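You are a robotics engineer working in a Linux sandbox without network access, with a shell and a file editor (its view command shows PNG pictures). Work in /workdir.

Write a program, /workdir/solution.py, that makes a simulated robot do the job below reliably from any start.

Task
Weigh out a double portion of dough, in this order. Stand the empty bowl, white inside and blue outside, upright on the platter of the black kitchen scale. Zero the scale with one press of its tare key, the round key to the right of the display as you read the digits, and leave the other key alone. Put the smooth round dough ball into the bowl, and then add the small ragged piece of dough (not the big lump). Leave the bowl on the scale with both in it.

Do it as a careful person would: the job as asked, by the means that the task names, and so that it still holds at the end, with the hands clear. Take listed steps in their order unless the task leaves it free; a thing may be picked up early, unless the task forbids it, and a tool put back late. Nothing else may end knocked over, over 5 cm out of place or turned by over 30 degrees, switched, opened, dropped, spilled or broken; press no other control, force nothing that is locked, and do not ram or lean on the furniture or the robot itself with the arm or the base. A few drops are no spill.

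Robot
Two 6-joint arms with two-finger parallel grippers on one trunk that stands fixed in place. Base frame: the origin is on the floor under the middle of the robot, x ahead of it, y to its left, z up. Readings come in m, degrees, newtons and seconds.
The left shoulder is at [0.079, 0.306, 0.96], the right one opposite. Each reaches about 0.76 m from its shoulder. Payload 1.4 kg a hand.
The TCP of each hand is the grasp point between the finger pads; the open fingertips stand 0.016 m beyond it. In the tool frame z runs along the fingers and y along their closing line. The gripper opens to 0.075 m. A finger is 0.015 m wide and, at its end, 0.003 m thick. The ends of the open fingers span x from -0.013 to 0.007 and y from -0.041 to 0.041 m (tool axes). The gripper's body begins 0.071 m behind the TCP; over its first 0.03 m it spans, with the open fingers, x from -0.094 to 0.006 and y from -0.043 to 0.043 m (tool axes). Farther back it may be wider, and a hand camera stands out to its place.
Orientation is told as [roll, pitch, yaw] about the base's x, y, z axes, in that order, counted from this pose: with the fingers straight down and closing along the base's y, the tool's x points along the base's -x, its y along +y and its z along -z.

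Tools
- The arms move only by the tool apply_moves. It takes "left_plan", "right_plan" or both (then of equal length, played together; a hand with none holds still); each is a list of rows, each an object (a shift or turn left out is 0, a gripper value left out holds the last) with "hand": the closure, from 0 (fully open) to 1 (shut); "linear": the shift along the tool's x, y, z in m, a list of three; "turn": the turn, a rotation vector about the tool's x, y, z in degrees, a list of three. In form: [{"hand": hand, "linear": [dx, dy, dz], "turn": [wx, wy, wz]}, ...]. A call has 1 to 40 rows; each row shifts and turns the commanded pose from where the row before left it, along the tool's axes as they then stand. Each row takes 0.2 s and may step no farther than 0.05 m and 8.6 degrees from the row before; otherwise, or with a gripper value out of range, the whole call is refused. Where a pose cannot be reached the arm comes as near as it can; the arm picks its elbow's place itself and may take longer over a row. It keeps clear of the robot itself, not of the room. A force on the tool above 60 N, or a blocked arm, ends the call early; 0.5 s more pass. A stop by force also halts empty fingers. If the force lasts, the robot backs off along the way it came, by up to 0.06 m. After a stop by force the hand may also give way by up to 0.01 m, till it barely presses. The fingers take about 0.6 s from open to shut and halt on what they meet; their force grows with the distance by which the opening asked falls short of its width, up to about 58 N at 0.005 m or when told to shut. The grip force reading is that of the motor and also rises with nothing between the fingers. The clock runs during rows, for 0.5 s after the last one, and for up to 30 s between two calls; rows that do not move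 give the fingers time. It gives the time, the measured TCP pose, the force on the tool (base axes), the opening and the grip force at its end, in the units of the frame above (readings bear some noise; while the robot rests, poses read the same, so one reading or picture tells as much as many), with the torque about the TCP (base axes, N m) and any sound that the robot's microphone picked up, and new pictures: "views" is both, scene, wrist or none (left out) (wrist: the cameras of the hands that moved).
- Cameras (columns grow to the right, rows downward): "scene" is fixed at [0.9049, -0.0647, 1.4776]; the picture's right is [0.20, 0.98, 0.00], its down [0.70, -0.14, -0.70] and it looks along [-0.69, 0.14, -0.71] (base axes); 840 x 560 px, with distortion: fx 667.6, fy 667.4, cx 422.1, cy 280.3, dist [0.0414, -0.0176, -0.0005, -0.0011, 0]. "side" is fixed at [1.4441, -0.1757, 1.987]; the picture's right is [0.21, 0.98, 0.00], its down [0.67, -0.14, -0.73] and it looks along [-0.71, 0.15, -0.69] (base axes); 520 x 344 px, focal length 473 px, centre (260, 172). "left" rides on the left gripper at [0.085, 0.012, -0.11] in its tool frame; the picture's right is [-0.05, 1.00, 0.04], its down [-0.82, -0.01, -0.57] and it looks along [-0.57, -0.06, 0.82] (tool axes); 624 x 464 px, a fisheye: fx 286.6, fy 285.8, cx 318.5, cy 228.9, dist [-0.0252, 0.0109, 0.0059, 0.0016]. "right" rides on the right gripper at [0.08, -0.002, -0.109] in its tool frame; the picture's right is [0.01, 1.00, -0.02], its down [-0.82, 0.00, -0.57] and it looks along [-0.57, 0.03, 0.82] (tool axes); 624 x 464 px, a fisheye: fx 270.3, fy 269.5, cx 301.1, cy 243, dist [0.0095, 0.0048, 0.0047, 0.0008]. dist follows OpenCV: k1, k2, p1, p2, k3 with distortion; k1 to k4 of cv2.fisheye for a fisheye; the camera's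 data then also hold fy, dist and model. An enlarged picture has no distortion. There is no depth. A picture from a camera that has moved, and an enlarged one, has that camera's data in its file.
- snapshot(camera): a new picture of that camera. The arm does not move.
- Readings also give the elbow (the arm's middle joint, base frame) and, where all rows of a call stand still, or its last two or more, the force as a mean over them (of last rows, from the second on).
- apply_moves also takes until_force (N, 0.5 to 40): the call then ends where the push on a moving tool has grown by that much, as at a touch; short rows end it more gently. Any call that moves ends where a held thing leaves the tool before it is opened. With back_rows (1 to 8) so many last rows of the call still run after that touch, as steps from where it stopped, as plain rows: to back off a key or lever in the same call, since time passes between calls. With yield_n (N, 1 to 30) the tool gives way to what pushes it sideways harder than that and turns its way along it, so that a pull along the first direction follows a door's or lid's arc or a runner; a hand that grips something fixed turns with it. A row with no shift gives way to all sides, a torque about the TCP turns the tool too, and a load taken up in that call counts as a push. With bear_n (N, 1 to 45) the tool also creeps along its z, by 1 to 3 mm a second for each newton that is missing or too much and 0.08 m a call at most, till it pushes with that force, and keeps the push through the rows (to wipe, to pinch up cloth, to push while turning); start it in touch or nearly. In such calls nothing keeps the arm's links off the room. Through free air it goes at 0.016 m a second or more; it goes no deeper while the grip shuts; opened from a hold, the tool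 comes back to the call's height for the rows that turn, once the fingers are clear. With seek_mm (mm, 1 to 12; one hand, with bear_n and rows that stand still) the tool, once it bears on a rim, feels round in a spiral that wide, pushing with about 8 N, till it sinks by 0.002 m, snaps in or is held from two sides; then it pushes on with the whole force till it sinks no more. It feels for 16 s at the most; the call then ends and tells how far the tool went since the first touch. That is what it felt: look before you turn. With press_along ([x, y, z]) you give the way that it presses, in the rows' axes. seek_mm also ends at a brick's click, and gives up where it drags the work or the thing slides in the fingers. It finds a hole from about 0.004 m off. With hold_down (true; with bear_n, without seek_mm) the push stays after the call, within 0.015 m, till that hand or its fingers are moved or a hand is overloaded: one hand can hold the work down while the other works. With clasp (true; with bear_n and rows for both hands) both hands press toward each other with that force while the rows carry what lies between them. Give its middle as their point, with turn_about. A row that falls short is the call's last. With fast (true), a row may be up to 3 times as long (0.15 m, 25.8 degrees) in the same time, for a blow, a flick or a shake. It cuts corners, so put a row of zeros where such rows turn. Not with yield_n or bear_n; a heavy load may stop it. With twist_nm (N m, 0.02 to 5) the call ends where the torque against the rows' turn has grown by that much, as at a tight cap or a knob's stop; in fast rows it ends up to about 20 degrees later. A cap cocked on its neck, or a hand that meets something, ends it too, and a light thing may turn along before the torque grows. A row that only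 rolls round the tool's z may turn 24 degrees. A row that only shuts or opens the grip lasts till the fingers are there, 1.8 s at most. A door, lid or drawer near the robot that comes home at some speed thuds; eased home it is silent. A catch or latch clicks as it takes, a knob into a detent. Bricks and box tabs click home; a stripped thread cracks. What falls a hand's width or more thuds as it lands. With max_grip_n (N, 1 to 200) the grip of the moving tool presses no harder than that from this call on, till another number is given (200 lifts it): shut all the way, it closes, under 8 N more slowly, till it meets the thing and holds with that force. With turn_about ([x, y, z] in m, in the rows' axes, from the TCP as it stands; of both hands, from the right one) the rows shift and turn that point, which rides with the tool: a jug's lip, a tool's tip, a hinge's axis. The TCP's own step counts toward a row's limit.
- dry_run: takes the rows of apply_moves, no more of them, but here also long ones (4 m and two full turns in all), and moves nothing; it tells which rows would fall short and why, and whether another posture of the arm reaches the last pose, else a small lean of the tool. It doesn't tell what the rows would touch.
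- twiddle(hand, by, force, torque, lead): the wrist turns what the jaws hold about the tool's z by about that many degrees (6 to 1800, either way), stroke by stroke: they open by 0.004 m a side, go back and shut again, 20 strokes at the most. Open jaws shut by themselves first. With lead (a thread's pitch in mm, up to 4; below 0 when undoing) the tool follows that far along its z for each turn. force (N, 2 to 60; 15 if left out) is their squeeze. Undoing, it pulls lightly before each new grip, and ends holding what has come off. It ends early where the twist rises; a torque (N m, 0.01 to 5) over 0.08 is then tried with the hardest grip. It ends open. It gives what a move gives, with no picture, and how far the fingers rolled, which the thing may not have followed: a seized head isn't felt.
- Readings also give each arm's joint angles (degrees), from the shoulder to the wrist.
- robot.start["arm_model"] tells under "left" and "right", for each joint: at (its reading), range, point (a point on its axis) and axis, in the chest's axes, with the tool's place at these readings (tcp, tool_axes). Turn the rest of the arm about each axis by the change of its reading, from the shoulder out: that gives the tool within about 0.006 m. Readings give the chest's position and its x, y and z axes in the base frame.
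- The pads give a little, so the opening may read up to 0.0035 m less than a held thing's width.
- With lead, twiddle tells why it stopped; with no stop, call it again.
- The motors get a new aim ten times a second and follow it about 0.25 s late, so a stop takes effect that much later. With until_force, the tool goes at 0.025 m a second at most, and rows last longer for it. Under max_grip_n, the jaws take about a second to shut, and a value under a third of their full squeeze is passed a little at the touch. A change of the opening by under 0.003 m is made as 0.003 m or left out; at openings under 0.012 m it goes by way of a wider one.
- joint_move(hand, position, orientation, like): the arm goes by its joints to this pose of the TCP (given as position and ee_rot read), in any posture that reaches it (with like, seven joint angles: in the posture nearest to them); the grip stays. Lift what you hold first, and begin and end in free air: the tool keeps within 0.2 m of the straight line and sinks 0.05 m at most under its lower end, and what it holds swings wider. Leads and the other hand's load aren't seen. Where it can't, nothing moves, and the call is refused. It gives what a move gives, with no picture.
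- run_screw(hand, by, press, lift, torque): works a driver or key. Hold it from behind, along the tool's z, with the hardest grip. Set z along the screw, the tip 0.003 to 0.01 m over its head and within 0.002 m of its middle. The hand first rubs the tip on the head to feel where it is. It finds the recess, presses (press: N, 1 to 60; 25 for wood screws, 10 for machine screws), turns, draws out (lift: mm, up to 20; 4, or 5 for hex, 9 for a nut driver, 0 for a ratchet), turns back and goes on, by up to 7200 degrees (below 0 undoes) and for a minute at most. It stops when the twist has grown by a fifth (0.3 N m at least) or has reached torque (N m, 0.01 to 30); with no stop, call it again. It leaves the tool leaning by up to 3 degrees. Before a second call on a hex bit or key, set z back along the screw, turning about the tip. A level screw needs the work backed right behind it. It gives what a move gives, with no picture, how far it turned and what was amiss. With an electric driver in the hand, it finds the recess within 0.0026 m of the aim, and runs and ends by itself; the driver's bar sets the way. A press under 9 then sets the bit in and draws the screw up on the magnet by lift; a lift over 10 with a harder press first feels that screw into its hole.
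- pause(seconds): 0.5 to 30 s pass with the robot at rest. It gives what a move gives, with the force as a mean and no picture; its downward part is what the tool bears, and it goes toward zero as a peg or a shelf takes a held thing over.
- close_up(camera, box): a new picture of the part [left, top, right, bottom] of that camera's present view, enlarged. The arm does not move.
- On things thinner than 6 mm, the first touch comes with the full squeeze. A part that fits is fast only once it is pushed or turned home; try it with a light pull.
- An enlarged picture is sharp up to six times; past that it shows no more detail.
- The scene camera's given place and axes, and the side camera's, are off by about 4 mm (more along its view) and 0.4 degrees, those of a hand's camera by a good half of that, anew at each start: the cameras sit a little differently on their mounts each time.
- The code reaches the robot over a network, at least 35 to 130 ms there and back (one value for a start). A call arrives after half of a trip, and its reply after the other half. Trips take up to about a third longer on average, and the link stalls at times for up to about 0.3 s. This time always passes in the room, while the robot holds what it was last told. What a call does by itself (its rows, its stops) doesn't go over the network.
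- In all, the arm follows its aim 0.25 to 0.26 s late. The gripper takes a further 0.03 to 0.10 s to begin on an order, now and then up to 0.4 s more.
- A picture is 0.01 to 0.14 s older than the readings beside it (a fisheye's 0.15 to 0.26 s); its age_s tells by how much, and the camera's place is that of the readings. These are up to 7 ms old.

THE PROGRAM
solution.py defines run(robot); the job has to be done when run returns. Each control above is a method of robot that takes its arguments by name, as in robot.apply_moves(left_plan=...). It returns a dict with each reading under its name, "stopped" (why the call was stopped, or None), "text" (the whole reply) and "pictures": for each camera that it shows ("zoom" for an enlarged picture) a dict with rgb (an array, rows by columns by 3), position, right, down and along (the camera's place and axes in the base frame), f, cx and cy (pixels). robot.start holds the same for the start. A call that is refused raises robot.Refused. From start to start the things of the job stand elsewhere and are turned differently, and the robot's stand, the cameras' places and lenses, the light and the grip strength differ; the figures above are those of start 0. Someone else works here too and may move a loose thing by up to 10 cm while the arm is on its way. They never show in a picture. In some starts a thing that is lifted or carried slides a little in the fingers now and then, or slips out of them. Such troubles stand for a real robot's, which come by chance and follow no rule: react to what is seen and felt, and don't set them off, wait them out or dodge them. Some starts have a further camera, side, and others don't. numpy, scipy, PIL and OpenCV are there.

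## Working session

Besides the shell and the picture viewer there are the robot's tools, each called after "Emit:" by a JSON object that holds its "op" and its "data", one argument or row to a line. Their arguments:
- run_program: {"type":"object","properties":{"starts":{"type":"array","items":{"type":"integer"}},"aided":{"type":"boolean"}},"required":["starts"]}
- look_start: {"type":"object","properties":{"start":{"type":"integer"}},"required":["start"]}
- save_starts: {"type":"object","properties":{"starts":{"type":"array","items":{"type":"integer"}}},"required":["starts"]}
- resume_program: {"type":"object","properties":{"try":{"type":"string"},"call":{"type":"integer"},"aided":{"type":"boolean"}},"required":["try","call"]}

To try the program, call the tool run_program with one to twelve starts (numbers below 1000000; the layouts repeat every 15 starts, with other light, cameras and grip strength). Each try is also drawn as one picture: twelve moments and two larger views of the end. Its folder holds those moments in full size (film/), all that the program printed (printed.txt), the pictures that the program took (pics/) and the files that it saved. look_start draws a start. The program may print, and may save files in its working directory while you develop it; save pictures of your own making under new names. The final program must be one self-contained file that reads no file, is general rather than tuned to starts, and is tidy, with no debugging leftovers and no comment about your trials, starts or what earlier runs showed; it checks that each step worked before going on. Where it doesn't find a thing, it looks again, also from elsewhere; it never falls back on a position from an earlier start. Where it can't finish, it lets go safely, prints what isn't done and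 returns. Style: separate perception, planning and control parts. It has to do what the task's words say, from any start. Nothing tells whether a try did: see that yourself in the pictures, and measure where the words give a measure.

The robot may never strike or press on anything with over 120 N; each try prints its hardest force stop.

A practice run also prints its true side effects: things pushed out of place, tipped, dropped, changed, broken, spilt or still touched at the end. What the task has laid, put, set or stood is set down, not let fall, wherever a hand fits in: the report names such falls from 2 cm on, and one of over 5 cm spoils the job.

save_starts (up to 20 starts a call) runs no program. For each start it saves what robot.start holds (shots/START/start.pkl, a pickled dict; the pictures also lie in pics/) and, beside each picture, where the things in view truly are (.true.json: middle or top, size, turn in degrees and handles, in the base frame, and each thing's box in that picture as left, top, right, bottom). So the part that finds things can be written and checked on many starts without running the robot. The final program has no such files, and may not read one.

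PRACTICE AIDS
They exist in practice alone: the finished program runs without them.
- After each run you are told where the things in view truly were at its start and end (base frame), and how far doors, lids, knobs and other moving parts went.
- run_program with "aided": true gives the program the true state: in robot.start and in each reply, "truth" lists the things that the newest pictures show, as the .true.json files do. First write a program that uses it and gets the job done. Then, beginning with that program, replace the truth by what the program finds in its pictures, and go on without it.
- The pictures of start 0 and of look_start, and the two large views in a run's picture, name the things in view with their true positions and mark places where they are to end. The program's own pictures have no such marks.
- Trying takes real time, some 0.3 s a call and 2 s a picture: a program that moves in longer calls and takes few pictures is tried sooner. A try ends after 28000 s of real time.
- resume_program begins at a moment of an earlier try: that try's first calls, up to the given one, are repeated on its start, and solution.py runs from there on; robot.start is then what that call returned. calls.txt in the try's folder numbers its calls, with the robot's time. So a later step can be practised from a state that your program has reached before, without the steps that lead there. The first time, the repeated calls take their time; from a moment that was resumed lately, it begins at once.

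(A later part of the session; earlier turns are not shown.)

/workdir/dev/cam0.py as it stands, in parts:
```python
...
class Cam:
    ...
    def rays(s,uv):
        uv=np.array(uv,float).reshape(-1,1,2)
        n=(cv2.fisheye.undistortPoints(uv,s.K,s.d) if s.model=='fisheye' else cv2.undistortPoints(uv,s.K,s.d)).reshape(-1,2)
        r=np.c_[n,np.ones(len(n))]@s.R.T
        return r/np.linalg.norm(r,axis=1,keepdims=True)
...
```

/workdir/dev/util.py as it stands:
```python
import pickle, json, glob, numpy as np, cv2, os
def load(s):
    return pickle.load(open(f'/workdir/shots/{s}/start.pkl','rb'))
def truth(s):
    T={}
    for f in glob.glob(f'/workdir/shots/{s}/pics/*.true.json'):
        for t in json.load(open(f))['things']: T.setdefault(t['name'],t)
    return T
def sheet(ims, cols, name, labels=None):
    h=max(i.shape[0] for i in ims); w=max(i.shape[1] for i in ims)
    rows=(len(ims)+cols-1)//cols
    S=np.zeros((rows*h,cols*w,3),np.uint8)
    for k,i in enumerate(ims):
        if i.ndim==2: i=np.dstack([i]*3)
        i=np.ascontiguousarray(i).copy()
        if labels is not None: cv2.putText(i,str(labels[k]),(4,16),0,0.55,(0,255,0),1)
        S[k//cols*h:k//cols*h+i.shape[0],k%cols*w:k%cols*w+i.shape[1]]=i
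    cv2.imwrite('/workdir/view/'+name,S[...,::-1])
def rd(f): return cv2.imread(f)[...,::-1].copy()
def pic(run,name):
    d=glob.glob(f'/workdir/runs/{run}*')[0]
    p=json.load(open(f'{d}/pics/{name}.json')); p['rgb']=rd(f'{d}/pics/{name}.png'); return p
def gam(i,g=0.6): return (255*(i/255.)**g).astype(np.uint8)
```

View /workdir/view/a.png

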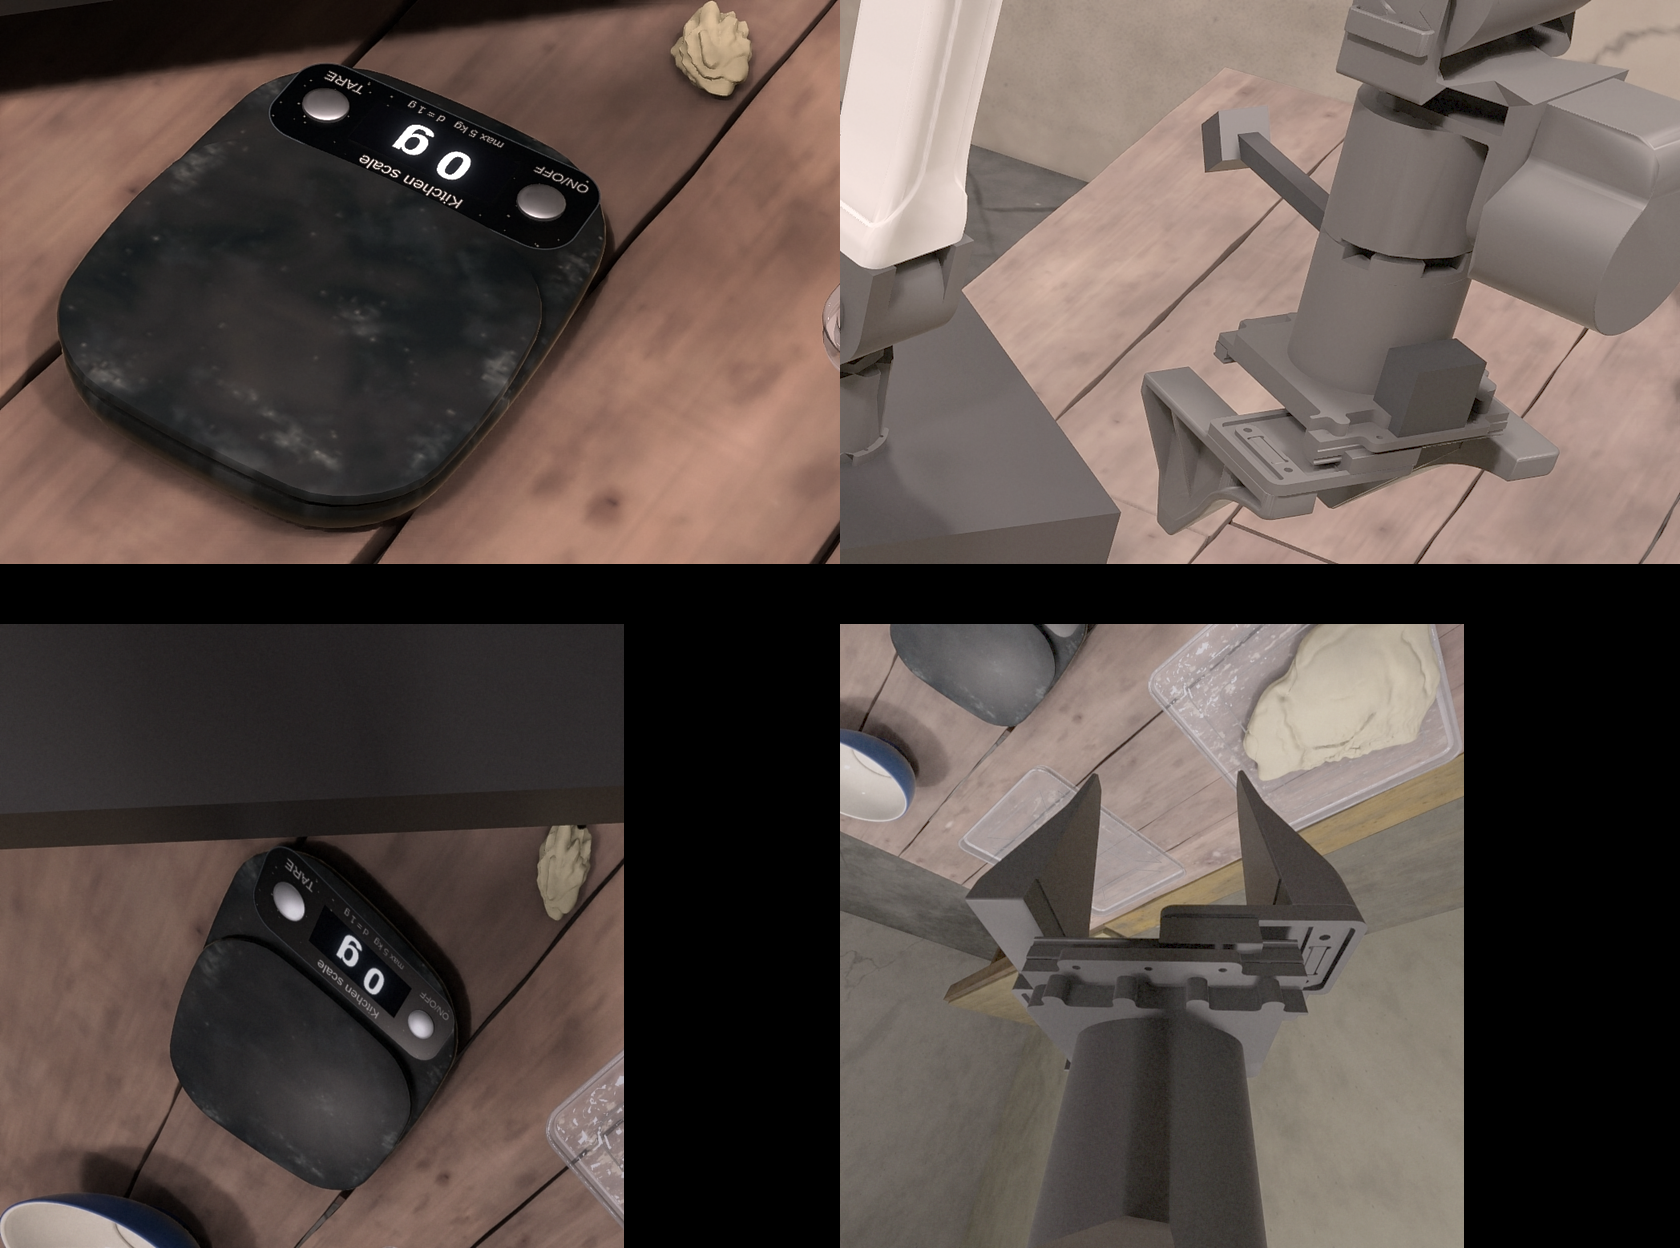

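```bash
cd /workdir/dev; python3 -c "
from util import *; from cam0 import *
from scipy.spatial.transform import Rotation as Rot
for s in range(20):
  S=load(s)
  for c in ['scene','left']:
    C=Cam(S['pictures'][c]); T=json.load(open(f'../shots/{s}/pics/000_{c}.true.json'))['things']
    a=[];b=[]
    for t in T:
        if 'box' in t and t['name'] in ('tare key','power key','dough ball','torn dough piece') and t['box'][1]>3:
            bx=t['box']; a.append(C.rays([(bx[0]+bx[2])/2,(bx[1]+bx[3])/2])[0]); v=np.array(t['centre'])-C.p; b.append(v/np.linalg.norm(v))
    if len(a)>=2:
        a=np.array(a);b=np.array(b)
        print(s,c,len(a),np.degrees(np.cross(a,b).mean(0)).round(1),end='   ')
  print()
"
```

```text
0 scene 4 [ 0.2  0.3 -0.1]   0 left 2 [ 1.4 -2.7  1.2]   
1 scene 4 [-0.3 -0.  -0.1]   1 left 4 [ 1.1 -0.9  0.2]   
2 scene 4 [0.1 0.1 0. ]   2 left 3 [-2.6 -1.6 -0.2]   
3 scene 4 [ 0.3 -0.1 -0.2]   3 left 3 [-1.9  0.2 -0.3]   
4 scene 4 [0.  0.1 0.1]   4 left 3 [0.8 0.2 0.1]   
5 scene 4 [-0.1 -0.2 -0. ]   5 left 4 [ 0.9 -0.5  0.1]   
6 scene 4 [ 0.5  0.  -0.4]   6 left 2 [-1.4 -1.5  0. ]   
7 scene 4 [-0.3 -0.   0.1]   7 left 3 [ 0.9 -0.1  0. ]   
8 scene 4 [-0.2 -0.2  0.2]   8 left 4 [ 0.2 -0.7  0. ]   
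9 scene 4 [ 0.2 -0.1 -0.1]   9 left 4 [0.8 0.5 0.3]   
10 scene 4 [ 0.3  0.1 -0.2]   10 left 4 [1.3 2.2 1. ]   
11 scene 4 [-0.1 -0.2 -0.1]   11 left 4 [-1.6  0.6 -0.1]   
12 scene 4 [ 0.4 -0.1 -0.2]   12 left 4 [-0.9  0.6 -0. ]   
13 scene 4 [-0.  -0.2 -0.1]   13 left 3 [0.1 0.3 0.1]   
14 scene 4 [ 0.2 -0.1 -0.2]   14 left 3 [-3.3 -1.4  0.3]   
15 scene 4 [ 0.2 -0.1 -0.3]   15 left 3 [ 1.2 -2.3  0.8]   
16 scene 4 [-0.2  0.   0.2]   16 left 4 [ 0.3 -1.2 -0.1]   
17 scene 4 [ 0.1 -0.2 -0.2]   17 left 3 [-2.7 -2.3 -0.2]   
18 scene 4 [-0.  -0.1 -0. ]   18 left 3 [-1.1  0.3 -0.3]   
19 scene 4 [-0.2 -0.   0. ]   19 left 4 [ 1.6 -0.1  0.3]   
```

```bash
cd /workdir/dev; cat > core0.py <<'E'
import numpy as np, cv2, pickle
from scipy.spatial.transform import Rotation
DOWN=np.diag([-1.,1,-1])
def rot(axis,a):
    a=np.asarray(a,float); c,s=np.cos(a),np.sin(a)
    R=np.zeros(a.shape+(3,3)); i,j=(axis+1)%3,(axis+2)%3
    R[...,axis,axis]=1; R[...,i,i]=c; R[...,j,j]=c; R[...,j,i]=s; R[...,i,j]=-s
    return R
class Kin:
    def __init__(s,hand):
        s.sg=-1 if hand=='left' else 1
        s.base=np.array([0.06,-0.3*s.sg,0.9601])
        s.L1,s.L2,s.L3,s.bend,s.off=0.264,0.25224,0.074,np.radians(13.76),0.02
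        s.tool=np.array([0.044,0,0.1663])
        s.lo=np.radians([-148 if s.sg>0 else -173,-88,2,-88,-88,-118]); s.hi=np.radians([173 if s.sg>0 else 148,118,175,88,88,118])
    def from_reading(s,j):
        return np.radians([s.sg*j[0],j[1],j[3],j[4],s.sg*(j[5]-90),s.sg*j[6]])
    def fk(s,q):
        q=np.asarray(q,float); a1=q[...,1]; a2=a1+q[...,2]-s.bend; a3=a1+q[...,2]+q[...,3]
        r=s.off+s.L1*np.sin(a1)+s.L2*np.sin(a2)+s.L3*np.sin(a3); z=s.L1*np.cos(a1)+s.L2*np.cos(a2)+s.L3*np.cos(a3)
        W=s.base+np.stack([r*np.cos(q[...,0]),r*np.sin(q[...,0]),z],-1)
        R=rot(2,q[...,0])@rot(1,a3)@rot(0,q[...,4])@rot(2,q[...,5])
        return W+R@s.tool,R
    def ik(s,p,R):
        W=p-R@s.tool-s.base
        q0=np.arctan2(W[...,1],W[...,0]); M=rot(2,-q0)@R
        a3=np.arctan2(M[...,0,2],M[...,2,2])%(2*np.pi); q4=-np.arcsin(np.clip(M[...,1,2],-1,1)); q5=np.arctan2(M[...,1,0],M[...,1,1])
        r=np.hypot(W[...,0],W[...,1])-s.off-s.L3*np.sin(a3); z=W[...,2]-s.L3*np.cos(a3)
        c=(r*r+z*z-s.L1**2-s.L2**2)/(2*s.L1*s.L2); e=np.arccos(np.clip(c,-1,1))
        a1=np.arctan2(r,z)-np.arctan2(s.L2*np.sin(e),s.L1+s.L2*np.cos(e)); q2=e+s.bend
        q=np.stack([q0,a1,q2,a3-a1-q2,q4,q5],-1)
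        m=np.where(np.abs(c)<1,np.minimum(q-s.lo,s.hi-q).min(-1),-1)
        return q,m
def pose(r,h):
    return np.array(r[h+'_position']), Rotation.from_euler('xyz',r[h+'_ee_rot'],degrees=True).as_matrix()@DOWN
def row(a,b):
    return {'linear':(a[1].T@(b[0]-a[0])).tolist(),'turn':Rotation.from_matrix(a[1].T@b[1]).as_rotvec(degrees=True).tolist()}
class Arm:
    def __init__(s,robot,h):
        s.robot=robot;s.h=h;s.k=Kin(h);s.r=robot.start;s.qc=s.q()
    def pose(s): return pose(s.r,s.h)
    def q(s): return s.k.ik(*s.pose())[0]
    def rows(s,q1,step=0.03,ang=6):
        n=1
        while True:
            Q=s.qc+np.linspace(0,1,n+1)[:,None]*(q1-s.qc); P,R=s.k.fk(Q)
            rows=[row((P[i],R[i]),(P[i+1],R[i+1])) for i in range(n)]
            if max(np.linalg.norm(r['linear']) for r in rows)<=step and max(np.linalg.norm(r['turn']) for r in rows)<=ang: return rows
            n+=1
    def goq(s,q1,hand=None,step=0.03,hold=0,**kw):
        rows=s.rows(q1,step)+[{} for _ in range(hold)]
        if hand is not None: rows[0]['hand']=hand
        for i in range(0,len(rows),40):
            s.r=s.robot.apply_moves(**{s.h+'_plan':rows[i:i+40]},**kw)
            if s.r['stopped'] or 'short' in s.r['text']: print('STOP',s.r['stopped'],[l for l in s.r['text'].split('\n') if 'short' in l])
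        s.qc=q1.copy(); return s.r
    def go(s,p,R,**kw):
        q,m=s.k.ik(np.array(p,float),R); assert m>0,(np.degrees(q))
        return s.goq(q,**kw)
def ori(yaw=0,tilt=0,roll=0):
    return rot(2,np.radians(yaw))@rot(1,np.radians(tilt))@rot(0,np.radians(roll))@DOWN
E
python3 -c "
from util import *; from core0 import *
for s in range(4):
  S=load(s)
  for h in ('left','right'):
    k=Kin(h); q=k.from_reading(S['arm_model'][h]['at']); p,R=k.fk(q); P=pose(S,h)
    print((p-P[0]).round(4),Rotation.from_matrix(R.T@P[1]).as_rotvec(degrees=True).round(2),np.degrees(k.ik(*P)[0]-q).round(2))
S=load(18);c=S['pictures']['scene']['position'];k=Kin('left')
for p in ([.45,.2,1.05],[.5,.2,1.0]):
  v=np.array(p)-c;v/=np.linalg.norm(v)
  z=np.array([0,0,-1.]);z-=v*(z@v);z/=np.linalg.norm(z)
  for x in (v,np.cross(v,z),-np.cross(v,z)):
    q,m=k.ik(np.array(p),np.c_[x,np.cross(z,x),z]);print(np.degrees(q).round(),m)
"
cat > e1.py <<'E'
def run(robot):
    A=Arm(robot,'left'); k=A.k; sc=robot.start['pictures']['scene']; c=sc['position']
    def log(tag=''):
        q=A.q(); qj=k.from_reading(A.r['left_joint angles'])
        print(tag,'cmd-q',np.degrees(A.qc-q).round(2),'F',A.r['left_force'],A.r['left_moment'],'fk',np.abs(k.fk(qj)[0]-A.pose()[0]).max().round(4)); L.append((A.qc.copy(),q,A.r['left_force'],A.r['left_moment']))
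    L=[]
    p=np.array([.45,.2,1.05]); v=p-c;v/=np.linalg.norm(v)
    z=np.array([0,0,-1.]);z-=v*(z@v);z/=np.linalg.norm(z); out=[]
    for x in (v,np.cross(v,z),-np.cross(v,z)):
        R=np.c_[x,np.cross(z,x),z]
        for hand in (0,1):
            A.go(p,R,hand=hand,hold=4); log()
            P,Rm=A.pose(); m=P+Rm@[-0.02,0,-0.09]-c
            u=sc['cx']+sc['f']*(m@sc['right'])/(m@sc['along']); w=sc['cy']+sc['f']*(m@sc['down'])/(m@sc['along'])
            r=robot.close_up(camera='scene',box=[int(u-170),max(0,int(w-140)),int(u+170),int(w+140)])
            out.append((P,Rm,r['pictures']['zoom'],robot.snapshot(camera='left')['pictures']['left'],A.r['left_finger_gap']))
    A.go([.38,.3,.93],ori(),hand=0); log()
    q0=A.qc.copy()
    for j in range(6):
        for d in (4,0,-4,0):
            q=q0.copy(); q[j]+=np.radians(d); A.goq(q); log(f'j{j} {d}')
    for d in (0.3,0.6,0.9,1.2,1.5,1.8,2.1):
        A.goq(q0-np.radians(d)); log(f'all {d}')
    A.r=robot.pause(seconds=2); log('pause')
    pickle.dump((out,L),open('e1.pkl','wb'))
E
cat core0.py e1.py > ../solution.py
```

```text
[-0.0002  0.     -0.    ] [-0.02 -0.01 -0.01] [-0.02  0.02 -0.03 -0.01 -0.02 -0.03]
[ 0.     -0.0002  0.0002] [-0.05 -0.01 -0.01] [ 0.01 -0.02  0.06 -0.05 -0.05 -0.  ]
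[-0.      0.      0.0003] [0.02 0.05 0.  ] [ 0.02  0.02  0.05 -0.05  0.05  0.02]
[ 0.      0.0001 -0.0001] [ 0.02  0.   -0.02] [-0.   -0.   -0.02  0.03  0.02 -0.02]
[0.0001 0.0001 0.0002] [-0.04  0.03  0.04] [-0.05  0.03  0.02 -0.01 -0.03 -0.01]
[-0.     -0.0001  0.0001] [-0.02  0.04  0.03] [ 0.01  0.04 -0.02  0.03 -0.    0.04]
[-0.0002 -0.0001 -0.    ] [0.04 0.03 0.02] [ 0.02  0.07 -0.09  0.06  0.03  0.04]
[-0. -0.  0.] [-0.03  0.05  0.04] [-0.01  0.05 -0.06  0.06 -0.03  0.03]
[-15.  16.  72.  66.  -5. -11.] 0.38783814502572467
[ -9.   4.  90.  59.  -3. -95.] 0.40231505215210106
[-24.   9.  85.  61.  -9.  72.] 0.47693469927299215
[-14.  19.  81.  47.  -5.  -8.] 0.7110055847865555
[ -8.  10.  98.  39.  -2. -93.] 0.42898202445342126
[-22.  14.  93.  41. -10.  75.] 0.7500342624666843
```

Emit:
{"op": "run_program", "data": {
  "starts": [18],
  "aided": true
}}

```text
start 18: the program ran to its end; ended at 52 s after 51 calls; force stops 0; side effects: none; picture: runs/003_start18/film.png
truly, at the start (base frame, m): cereal bowl middle [0.556, 0.033, 0.763], turned 46.0 degrees; scale platter top [0.351, 0.244, 0.757], turned -129.0 degrees; tare key middle [0.241, 0.273, 0.75], slid to -0.0 (shut 0.0, open 0.002); dough ball middle [0.142, 0.404, 0.741]; torn dough piece middle [0.222, 0.462, 0.737]; power key middle [0.301, 0.346, 0.75], slid to -0.0 (shut 0.0, open 0.002); kitchen scale middle [0.328, 0.263, 0.743], turned -129.0 degrees
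truly, at the end (base frame, m): cereal bowl middle [0.556, 0.033, 0.763], turned 46.0 degrees; scale platter top [0.351, 0.244, 0.757], turned -129.0 degrees; tare key middle [0.241, 0.273, 0.75], slid to -0.0 (shut 0.0, open 0.002); dough ball middle [0.142, 0.404, 0.741]; torn dough piece middle [0.222, 0.462, 0.737]; kitchen scale middle [0.328, 0.263, 0.743], turned -129.0 degrees; power key middle [0.301, 0.346, 0.75], slid to -0.0 (shut 0.0, open 0.002); ball tray middle [0.726, 0.277, 0.737], turned 131.0 degrees; dough tray middle [0.43, 0.656, 0.737], turned 129.0 degrees; dough lump middle [0.405, 0.675, 0.755]
truly, parts that move: tare key slides from 0 (shut) to 2 (open) mm: -0 at the start, -0 to -0 on the way, -0 at the end; power key slides from 0 (shut) to 2 (open) mm: -0 at the start, -0 to -0 on the way, -0 at the end
1.5, -1.0, -1.3] [0.03, -0.05, -0.03] fk 0.0003
j1 0 cmd-q [0.2  0.63 0.01 0.06 0.2  0.1 ] F [-2.6, 0.0, 1.5] [0.0, -0.02, -0.04] fk 0.0001
j2 4 cmd-q [0.22 0.65 0.08 0.17 0.1  0.02] F [1.5, -0.6, 0.9] [0.0, 0.07, -0.01] fk 0.0004
j2 0 cmd-q [ 0.15  0.46 -0.47  0.01  0.1  -0.05] F [-5.6, -0.5, -0.5] [0.03, -0.04, 0.01] fk 0.0004
j2 -4 cmd-q [ 0.28  0.43 -0.37  0.14  0.11  0.08] F [1.9, 0.1, 1.3] [-0.02, 0.03, -0.05] fk 0.0002
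j2 0 cmd-q [0.11 0.23 0.24 0.13 0.   0.01] F [4.8, -1.4, 1.5] [0.02, 0.04, 0.03] fk 0.0003
j3 4 cmd-q [ 0.17  0.15  0.18  0.27  0.   -0.03] F [3.4, -0.7, 1.5] [-0.03, 0.01, 0.02] fk 0.0002
j3 0 cmd-q [ 0.15  0.21  0.03 -0.03 -0.   -0.05] F [-3.0, 0.4, -0.8] [0.0, -0.02, 0.03] fk 0.0003
j3 -4 cmd-q [ 0.13  0.23 -0.01 -0.32  0.    0.03] F [-5.3, -1.5, -1.4] [0.0, 0.01, 0.03] fk 0.0001
j3 0 cmd-q [0.12 0.22 0.06 0.12 0.   0.02] F [0.7, -0.5, 0.1] [0.02, -0.01, 0.04] fk 0.0003
j4 4 cmd-q [ 0.1   0.2   0.07 -0.17  0.2   0.  ] F [2.0, -0.6, 0.6] [0.12, 0.01, 0.07] fk 0.0003
j4 0 cmd-q [ 0.2   0.17  0.13 -0.09 -0.3   0.  ] F [-0.9, -0.1, 0.2] [-0.08, 0.03, 0.02] fk 0.0002
j4 -4 cmd-q [ 0.06  0.25  0.04  0.02 -0.3  -0.14] F [2.6, -0.8, 0.6] [-0.05, -0.03, 0.06] fk 0.0003
j4 0 cmd-q [ 0.22  0.18  0.13 -0.01  0.4  -0.08] F [-0.8, -0.2, -1.0] [0.03, -0.04, 0.0] fk 0.0003
j5 4 cmd-q [0.11 0.17 0.02 0.12 0.28 0.51] F [-0.9, -0.3, 1.1] [0.05, 0.0, 0.06] fk 0.0002
j5 0 cmd-q [ 0.17  0.19  0.05  0.07  0.1  -0.33] F [4.3, -0.4, 1.7] [-0.02, 0.05, -0.05] fk 0.0002
j5 -4 cmd-q [ 0.08  0.2   0.03 -0.04  0.01 -0.52] F [-1.4, -0.1, -0.4] [0.0, 0.0, -0.06] fk 0.0002
j5 0 cmd-q [ 0.09  0.19  0.1  -0.08  0.    0.39] F [1.0, 0.3, 0.6] [0.02, -0.01, 0.07] fk 0.0002
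all 0.3 cmd-q [-0.08 -0.13 -0.19 -0.18 -0.2   0.02] F [-3.4, 0.4, -1.5] [-0.01, -0.02, -0.08] fk 0.0003
all 0.6 cmd-q [-0.18 -0.43 -0.31 -0.26 -0.19 -0.18] F [-2.3, -0.5, -2.9] [0.01, 0.06, 0.02] fk 0.0001
all 0.9 cmd-q [-0.31 -0.67 -0.61  0.07 -0.48 -0.31] F [1.0, 1.3, -1.7] [-0.05, 0.0, -0.04] fk 0.0005
all 1.2 cmd-q [-0.1  -0.78 -0.13 -0.2  -0.26 -0.3 ] F [5.3, 0.8, -0.1] [0.0, 0.04, -0.03] fk 0.0004
all 1.5 cmd-q [-0.29 -0.66 -0.38 -0.18 -0.55 -0.6 ] F [-0.4, 0.9, -0.5] [-0.09, 0.04, -0.04] fk 0.0001
all 1.8 cmd-q [-0.26 -0.84 -0.3  -0.2  -0.38 -0.17] F [3.4, 0.5, -1.7] [0.0, 0.01, 0.02] fk 0.0004
all 2.1 cmd-q [-0.26 -0.92 -0.3  -0.23 -0.25 -0.36] F [-3.9, 1.4, -3.0] [-0.08, 0.1, -0.1] fk 0.0003
pause cmd-q [-0.21 -0.92 -0.25 -0.28 -0.15 -0.32] F [-0.8, 0.8, -2.1] [-0.06, 0.03, -0.03] fk 0.0002
```

```bash
cd /workdir/dev; head -15 ../runs/003*/printed.txt; python3 -c "
from util import *; from cam0 import *
out,L=pickle.load(open(glob.glob('../runs/003*/e1.pkl')[0],'rb'))
ims=[]
for n,(P,R,z,l,gap) in enumerate(out):
    C=Cam(z); print(gap)
    # ortho view in tool plane, 0.5mm/px
    a=np.arange(-0.15,0.13,0.0005); b=np.arange(-0.27,0.03,0.0005); A,B=np.meshgrid(a,b)
    T=np.stack([0*A-0.02,A,B],-1) if n<2 else np.stack([A,0*A,B],-1)
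    X=(T@R.T+P-C.p)@C.R; U=(X/X[...,2:])@C.K.T
    im=cv2.remap(gam(z['rgb'],.5),U[...,0].astype('f4'),U[...,1].astype('f4'),1)
    for t in np.arange(-0.26,0.13,0.02):
        u=int((t+.15)/.0005); v=int((t+.27)/.0005); col=(255,0,0) if abs(t)<1e-6 else (0,255,255)
        if 0<=u<im.shape[1]: im[::4,u]=col
        if 0<=v<im.shape[0]: im[v,::4]=col
    ims.append(im)
sheet([ims[i] for i in (0,2,4,1,3,5)],3,'a.png')"
```

```text
 cmd-q [-0.1   0.3  -0.19 -0.27 -0.06 -0.05] F [-3.8, 1.8, -3.8] [0.0, 0.03, -0.07] fk 0.0001
 cmd-q [-0.15  0.2   0.16 -0.4  -0.16 -0.1 ] F [-1.3, 1.4, -0.5] [-0.02, 0.01, -0.02] fk 0.0003
 cmd-q [ 0.29 -0.54  0.38 -0.44  0.31 -0.14] F [3.7, -1.3, 2.0] [0.0, 0.04, -0.02] fk 0.0003
 cmd-q [ 0.16 -0.57  0.32 -0.34  0.17 -0.21] F [2.5, -0.7, 1.3] [0.02, 0.02, 0.01] fk 0.0004
 cmd-q [-0.26  0.4  -0.39  0.06 -0.41  0.5 ] F [-3.9, 2.2, -3.3] [-0.06, -0.04, 0.01] fk 0.0008
 cmd-q [-0.3   0.41 -0.4   0.06 -0.43  0.25] F [-1.5, 1.7, -1.8] [-0.06, -0.01, 0.02] fk 0.0007
 cmd-q [ 0.21  0.39  0.32 -0.    0.4  -0.29] F [2.9, -1.5, 1.2] [0.06, 0.04, -0.1] fk 0.0003
j0 4 cmd-q [ 0.31  0.32  0.16  0.12  0.3  -0.09] F [4.0, -0.4, 0.7] [0.03, -0.06, 0.02] fk 0.0003
j0 0 cmd-q [-0.11  0.31  0.05  0.14  0.2  -0.01] F [-0.4, 1.8, 1.4] [-0.02, 0.02, 0.0] fk 0.0004
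j0 -4 cmd-q [-0.12  0.31  0.07  0.12  0.2   0.08] F [-1.1, -0.2, 0.1] [0.02, 0.01, 0.03] fk 0.0003
j0 0 cmd-q [ 0.33  0.35  0.01  0.13  0.2  -0.07] F [-1.7, -0.6, -0.2] [-0.02, -0.05, -0.06] fk 0.0003
j1 4 cmd-q [ 0.27  0.42 -0.17  0.15  0.2  -0.03] F [-1.2, 0.1, 1.0] [-0.02, 0.0, -0.02] fk 0.0005
j1 0 cmd-q [ 0.21 -0.82  0.07  0.05  0.2   0.01] F [3.8, -0.7, 0.1] [0.02, 0.0, -0.01] fk 0.0001
j1 -4 cmd-q [ 0.15 -0.63  0.19  0.04  0.1  -0.05] F [1.5, -1.0, -1.3] [0.03, -0.05, -0.03] fk 0.0003
j1 0 cmd-q [0.2  0.63 0.01 0.06 0.2  0.1 ] F [-2.6, 0.0, 1.5] [0.0, -0.02, -0.04] fk 0.0001
0.0749
0.0
0.0749
0.0
0.0749
0.0
```

View /workdir/view/a.png

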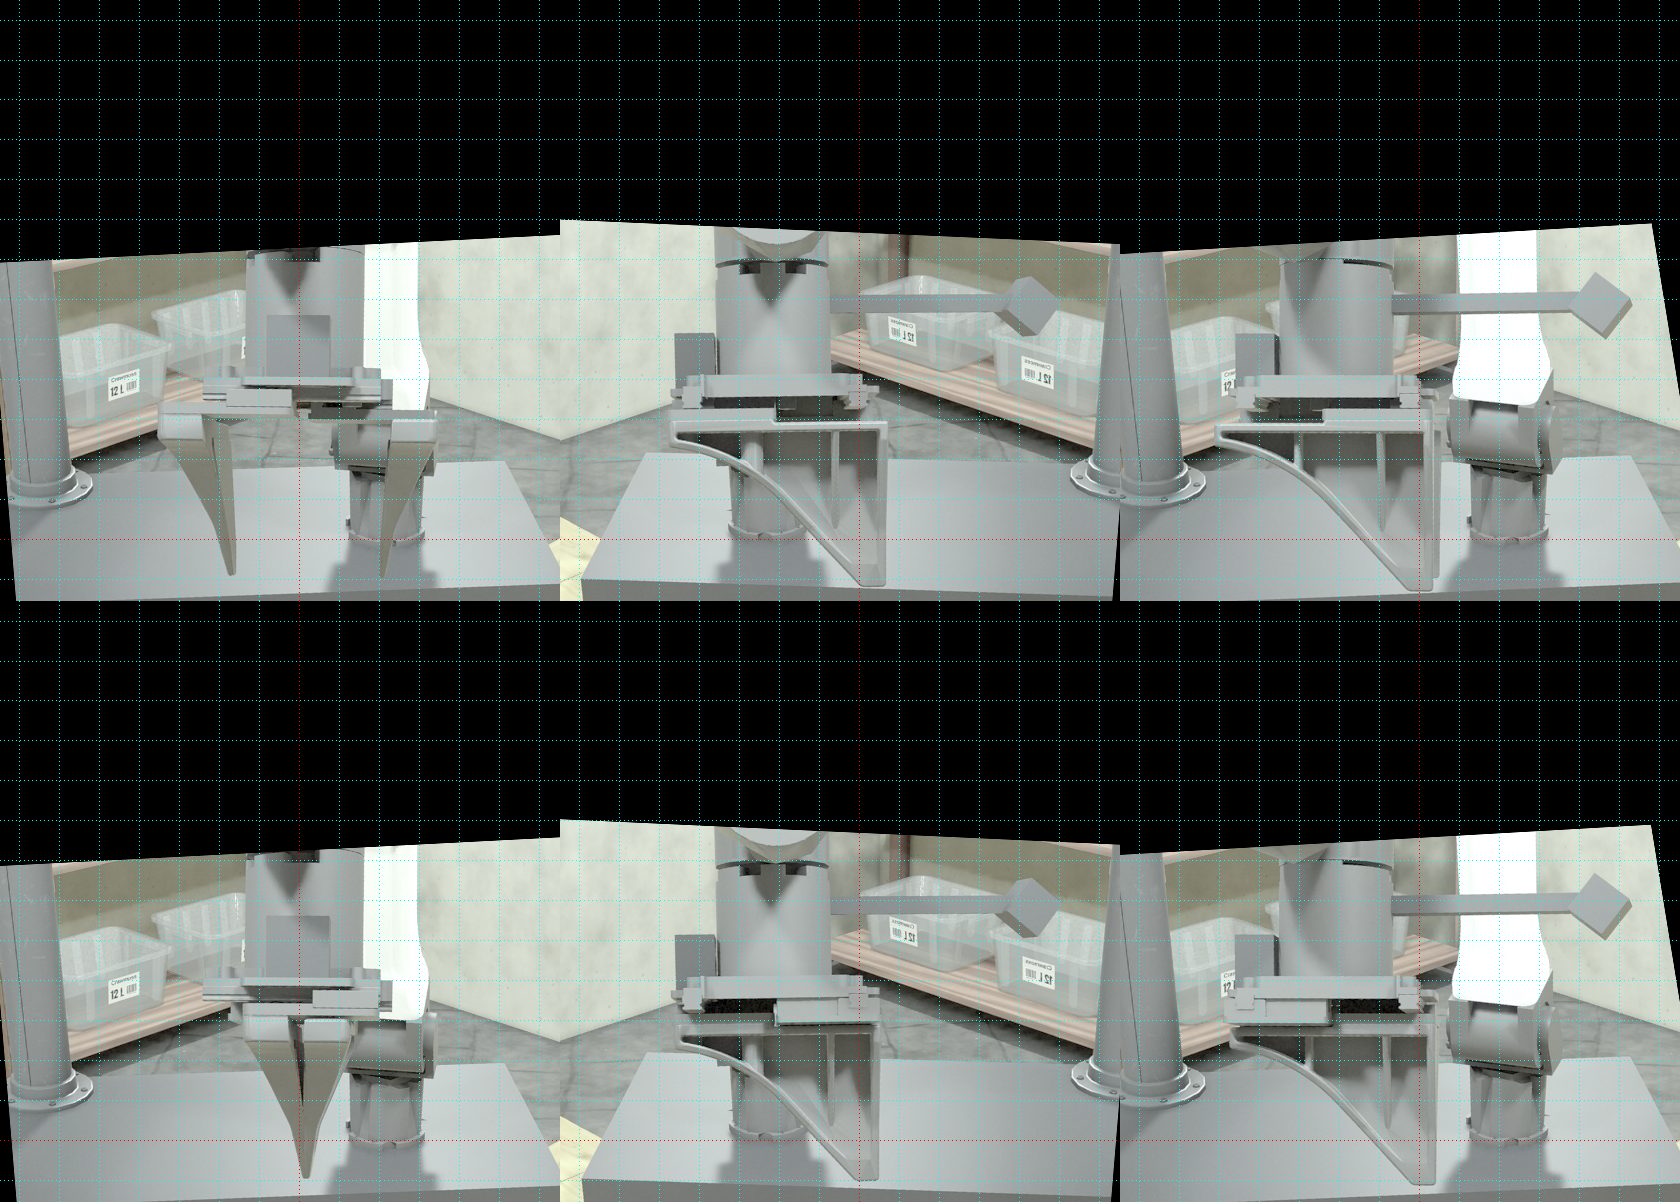

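```bash
cd /workdir/dev; cat > e2.py <<'E'
def run(robot):
    A=Arm(robot,'left'); k=A.k
    T={t['name']:t for t in robot.start['truth']}
    out={'truth':T,'start':robot.start,'views':[]}
    zt=T['cereal bowl']['foot_top_z'][0]
    A.go([.25,.55,1.02],ori(45))
    out['scene']=robot.snapshot(camera='scene')
    out['tiles']=[robot.close_up(camera='scene',box=[x,y,x+420,y+280])['pictures']['zoom'] for x in (0,420) for y in (0,280)]
    b=np.array(T['cereal bowl']['centre']); key=np.array(T['tare key']['centre']); ball=np.array(T['dough ball']['centre']); pc=np.array(T['torn dough piece']['centre'])
    def look(p,R,**kw):
        A.go(p,R,hold=1,views='wrist',**kw); out['views'].append(A.r)
    def hi(p): return [max(p[0],.32),p[1],zt+.22]
    def yawof(p): return np.degrees(np.arctan2(p[1]-.3,p[0]-.06))
    look(hi(pc),ori(0,15))
    for p in (pc,ball,key):
        look(hi(p),ori(0,15))
        look([max(p[0],.17)+.07,p[1],zt+.12],ori(0,30))
        look([max(p[0],.17)+.03,p[1],zt+.07],ori(0,30))
        look([max(p[0],.17)+.04,p[1],zt+.07],ori(25,30))
        look([max(p[0],.17)+.07,p[1],zt+.12],ori(0,30))
    look(hi(key),ori(0,0))
    p=b+[-.05,.05,0]
    for y in (0,70,-70):
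        look([max(p[0],.33),max(p[1],-.05),zt+.13],ori(yawof(p)+y,-10))
    pickle.dump(out,open('e2.pkl','wb'))
E
cat core0.py e2.py > ../solution.py
```

```text
(no output)
```

Emit:
{"op": "run_program", "data": {
  "starts": [14,2,10],
  "aided": true
}}

```text
start 14: the program crashed; ended at 0 s after 0 calls; force stops 0; side effects: none; picture: runs/004_start14/film.png
truly, at the start (base frame, m): cereal bowl middle [0.435, -0.041, 0.747], turned -70.0 degrees; scale platter top [0.33, 0.13, 0.74], turned -154.0 degrees; tare key middle [0.243, 0.203, 0.734], slid to -0.0 (shut 0.0, open 0.002); dough ball middle [0.136, 0.281, 0.725]; torn dough piece middle [0.215, 0.342, 0.72]; power key middle [0.328, 0.244, 0.734], slid to -0.0 (shut 0.0, open 0.002); dough lump middle [0.39, 0.561, 0.739]; kitchen scale middle [0.317, 0.157, 0.727], turned -154.0 degrees; dough tray middle [0.416, 0.542, 0.721], turned 130.0 degrees
truly, at the end (base frame, m): cereal bowl middle [0.435, -0.041, 0.747], turned -70.0 degrees; scale platter top [0.33, 0.13, 0.74], turned -154.0 degrees; tare key middle [0.243, 0.203, 0.734], slid to -0.0 (shut 0.0, open 0.002); dough ball middle [0.136, 0.281, 0.725]; torn dough piece middle [0.215, 0.342, 0.72]; power key middle [0.328, 0.244, 0.734], slid to -0.0 (shut 0.0, open 0.002); dough lump middle [0.39, 0.561, 0.739]; kitchen scale middle [0.317, 0.157, 0.727], turned -154.0 degrees; dough tray middle [0.416, 0.542, 0.721], turned 130.0 degrees
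truly, parts that move: tare key slides from 0 (shut) to 2 (open) mm: -0 at the start, -0 to -0 on the way, -0 at the end; power key slides from 0 (shut) to 2 (open) mm: -0 at the start, -0 to -0 on the way, -0 at the end
Traceback (most recent call last):
  File "solution.py", line 67, in run
    A.go([.25,.55,1.02],ori(45))
    ~~~~^^^^^^^^^^^^^^^^^^^^^^^^
  File "solution.py", line 58, in go
    q,m=s.k.ik(np.array(p,float),R); assert m>0,(np.degrees(q))
                                            ^^^
AssertionError: [51.8127382  20.14091902 71.64222564 88.21685534 -0.          6.8127382 ]

start 2: the program crashed; ended at 0 s after 0 calls; force stops 0; side effects: none; picture: runs/004_start2/film.png
truly, at the start (base frame, m): cereal bowl middle [0.583, -0.106, 0.759], turned 115.0 degrees; scale platter top [0.384, 0.07, 0.753], turned -147.0 degrees; tare key middle [0.288, 0.13, 0.746], slid to -0.0 (shut 0.0, open 0.002); dough ball middle [0.169, 0.208, 0.737]; torn dough piece middle [0.242, 0.276, 0.733]; power key middle [0.366, 0.182, 0.746], slid to -0.0 (shut 0.0, open 0.002); kitchen scale middle [0.367, 0.095, 0.739], turned -147.0 degrees; dough lump middle [0.397, 0.51, 0.751]; dough tray middle [0.425, 0.494, 0.733], turned 136.0 degrees
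truly, at the end (base frame, m): cereal bowl middle [0.583, -0.106, 0.759], turned 115.0 degrees; scale platter top [0.384, 0.07, 0.753], turned -147.0 degrees; tare key middle [0.288, 0.13, 0.746], slid to -0.0 (shut 0.0, open 0.002); dough ball middle [0.169, 0.208, 0.737]; torn dough piece middle [0.242, 0.276, 0.733]; power key middle [0.366, 0.182, 0.746], slid to -0.0 (shut 0.0, open 0.002); kitchen scale middle [0.367, 0.095, 0.739], turned -147.0 degrees; dough lump middle [0.397, 0.51, 0.751]; dough tray middle [0.425, 0.494, 0.733], turned 136.0 degrees
truly, parts that move: tare key slides from 0 (shut) to 2 (open) mm: -0 at the start, -0 to -0 on the way, -0 at the end; power key slides from 0 (shut) to 2 (open) mm: -0 at the start, -0 to -0 on the way, -0 at the end
Traceback (most recent call last):
  File "solution.py", line 67, in run
    A.go([.25,.55,1.02],ori(45))
    ~~~~^^^^^^^^^^^^^^^^^^^^^^^^
  File "solution.py", line 58, in go
    q,m=s.k.ik(np.array(p,float),R); assert m>0,(np.degrees(q))
                                            ^^^
AssertionError: [51.8127382  20.14091902 71.64222564 88.21685534 -0.          6.8127382 ]

start 10: the program crashed; ended at 0 s after 0 calls; force stops 0; side effects: none; picture: runs/004_start10/film.png
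truly, at the start (base frame, m): cereal bowl middle [0.358, -0.356, 0.75], turned -165.0 degrees; scale platter top [0.332, -0.094, 0.744], turned 175.0 degrees; tare key middle [0.294, 0.013, 0.737], slid to -0.0 (shut 0.0, open 0.002); dough ball middle [0.264, 0.154, 0.728]; torn dough piece middle [0.363, 0.155, 0.724]; power key middle [0.388, 0.005, 0.737], slid to -0.0 (shut 0.0, open 0.002); kitchen scale middle [0.334, -0.064, 0.73], turned 175.0 degrees
truly, at the end (base frame, m): cereal bowl middle [0.358, -0.356, 0.75], turned -165.0 degrees; scale platter top [0.332, -0.094, 0.744], turned 175.0 degrees; tare key middle [0.294, 0.013, 0.737], slid to -0.0 (shut 0.0, open 0.002); dough ball middle [0.264, 0.154, 0.728]; torn dough piece middle [0.363, 0.155, 0.724]; power key middle [0.388, 0.005, 0.737], slid to -0.0 (shut 0.0, open 0.002); kitchen scale middle [0.334, -0.064, 0.73], turned 175.0 degrees
truly, parts that move: tare key slides from 0 (shut) to 2 (open) mm: -0 at the start, -0 to -0 on the way, -0 at the end; power key slides from 0 (shut) to 2 (open) mm: -0 at the start, -0 to -0 on the way, -0 at the end
Traceback (most recent call last):
  File "solution.py", line 67, in run
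    A.go([.25,.55,1.02],ori(45))
    ~~~~^^^^^^^^^^^^^^^^^^^^^^^^
  File "solution.py", line 58, in go
    q,m=s.k.ik(np.array(p,float),R); assert m>0,(np.degrees(q))
                                            ^^^
AssertionError: [51.8127382  20.14091902 71.64222564 88.21685534 -0.          6.8127382 ]
```

```bash
cd /workdir/dev; sed -i 's/\[.25,.55,1.02\],ori(45)/[.25,.55,.98],ori(45,-10)/; s/        A.go(p,R,hold=1,views/        if k.ik(np.array(p),R)[1]<0.02: print("skip");return\n        A.go(p,R,hold=1,views/' e2.py; cat core0.py e2.py > ../solution.py
```

```text
(no output)
```

Emit:
{"op": "run_program", "data": {
  "starts": [14,2,10],
  "aided": true
}}

```text
start 14: the program ran to its end; ended at 45 s after 26 calls; force stops 0; side effects: none; picture: runs/005_start14/film.png
truly, at the start (base frame, m): cereal bowl middle [0.435, -0.041, 0.747], turned -70.0 degrees; scale platter top [0.33, 0.13, 0.74], turned -154.0 degrees; tare key middle [0.243, 0.203, 0.734], slid to -0.0 (shut 0.0, open 0.002); dough ball middle [0.136, 0.281, 0.725]; torn dough piece middle [0.215, 0.342, 0.72]; power key middle [0.328, 0.244, 0.734], slid to -0.0 (shut 0.0, open 0.002); dough lump middle [0.39, 0.561, 0.739]; kitchen scale middle [0.317, 0.157, 0.727], turned -154.0 degrees; dough tray middle [0.416, 0.542, 0.721], turned 130.0 degrees
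truly, at the end (base frame, m): cereal bowl middle [0.435, -0.041, 0.747], turned -70.0 degrees; scale platter top [0.33, 0.13, 0.74], turned -154.0 degrees; tare key middle [0.243, 0.203, 0.734], slid to -0.0 (shut 0.0, open 0.002); dough ball middle [0.136, 0.281, 0.725]; torn dough piece middle [0.215, 0.342, 0.72]; kitchen scale middle [0.317, 0.157, 0.727], turned -154.0 degrees; power key middle [0.328, 0.244, 0.734], slid to -0.0 (shut 0.0, open 0.002); ball tray middle [0.724, 0.173, 0.721], turned 133.0 degrees
truly, parts that move: tare key slides from 0 (shut) to 2 (open) mm: -0 at the start, -0 to -0 on the way, -0 at the end; power key slides from 0 (shut) to 2 (open) mm: -0 at the start, -0 to -0 on the way, -0 at the end

start 2: the program ran to its end; ended at 32 s after 21 calls; force stops 0; side effects: none; picture: runs/005_start2/film.png
truly, at the start (base frame, m): cereal bowl middle [0.583, -0.106, 0.759], turned 115.0 degrees; scale platter top [0.384, 0.07, 0.753], turned -147.0 degrees; tare key middle [0.288, 0.13, 0.746], slid to -0.0 (shut 0.0, open 0.002); dough ball middle [0.169, 0.208, 0.737]; torn dough piece middle [0.242, 0.276, 0.733]; power key middle [0.366, 0.182, 0.746], slid to -0.0 (shut 0.0, open 0.002); kitchen scale middle [0.367, 0.095, 0.739], turned -147.0 degrees; dough lump middle [0.397, 0.51, 0.751]; dough tray middle [0.425, 0.494, 0.733], turned 136.0 degrees
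truly, at the end (base frame, m): cereal bowl middle [0.583, -0.106, 0.759], turned 115.0 degrees; scale platter top [0.384, 0.07, 0.753], turned -147.0 degrees; tare key middle [0.288, 0.13, 0.746], slid to -0.0 (shut 0.0, open 0.002); dough ball middle [0.169, 0.208, 0.737]; torn dough piece middle [0.242, 0.276, 0.733]; power key middle [0.366, 0.182, 0.746], slid to -0.0 (shut 0.0, open 0.002); kitchen scale middle [0.367, 0.095, 0.739], turned -147.0 degrees; dough lump middle [0.397, 0.51, 0.751]; dough tray middle [0.425, 0.494, 0.733], turned 136.0 degrees
truly, parts that move: tare key slides from 0 (shut) to 2 (open) mm: -0 at the start, -0 to -0 on the way, -0 at the end; power key slides from 0 (shut) to 2 (open) mm: -0 at the start, -0 to -0 on the way, -0 at the end
skip
skip
skip
skip
skip

start 10: the program ran to its end; ended at 36 s after 18 calls; force stops 0; side effects: none; picture: runs/005_start10/film.png
truly, at the start (base frame, m): cereal bowl middle [0.358, -0.356, 0.75], turned -165.0 degrees; scale platter top [0.332, -0.094, 0.744], turned 175.0 degrees; tare key middle [0.294, 0.013, 0.737], slid to -0.0 (shut 0.0, open 0.002); dough ball middle [0.264, 0.154, 0.728]; torn dough piece middle [0.363, 0.155, 0.724]; power key middle [0.388, 0.005, 0.737], slid to -0.0 (shut 0.0, open 0.002); kitchen scale middle [0.334, -0.064, 0.73], turned 175.0 degrees
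truly, at the end (base frame, m): cereal bowl middle [0.358, -0.356, 0.75], turned -165.0 degrees; scale platter top [0.332, -0.094, 0.744], turned 175.0 degrees; tare key middle [0.294, 0.013, 0.737], slid to -0.0 (shut 0.0, open 0.002); dough ball middle [0.264, 0.154, 0.728]; torn dough piece middle [0.363, 0.155, 0.724]; kitchen scale middle [0.334, -0.064, 0.73], turned 175.0 degrees; power key middle [0.388, 0.005, 0.737], slid to -0.0 (shut 0.0, open 0.002); dough tray middle [0.645, 0.194, 0.724], turned 93.0 degrees; dough lump middle [0.635, 0.225, 0.742]; ball tray middle [0.669, -0.286, 0.724], turned 96.0 degrees
truly, parts that move: tare key slides from 0 (shut) to 2 (open) mm: -0 at the start, -0 to -0 on the way, -0 at the end; power key slides from 0 (shut) to 2 (open) mm: -0 at the start, -0 to -0 on the way, -0 at the end; dial turns from 0 (shut) to 355 (open) degrees: 0 at the start, 0 to 0 on the way, 0 at the end
skip
skip
skip
skip
skip
skip
skip
skip
```

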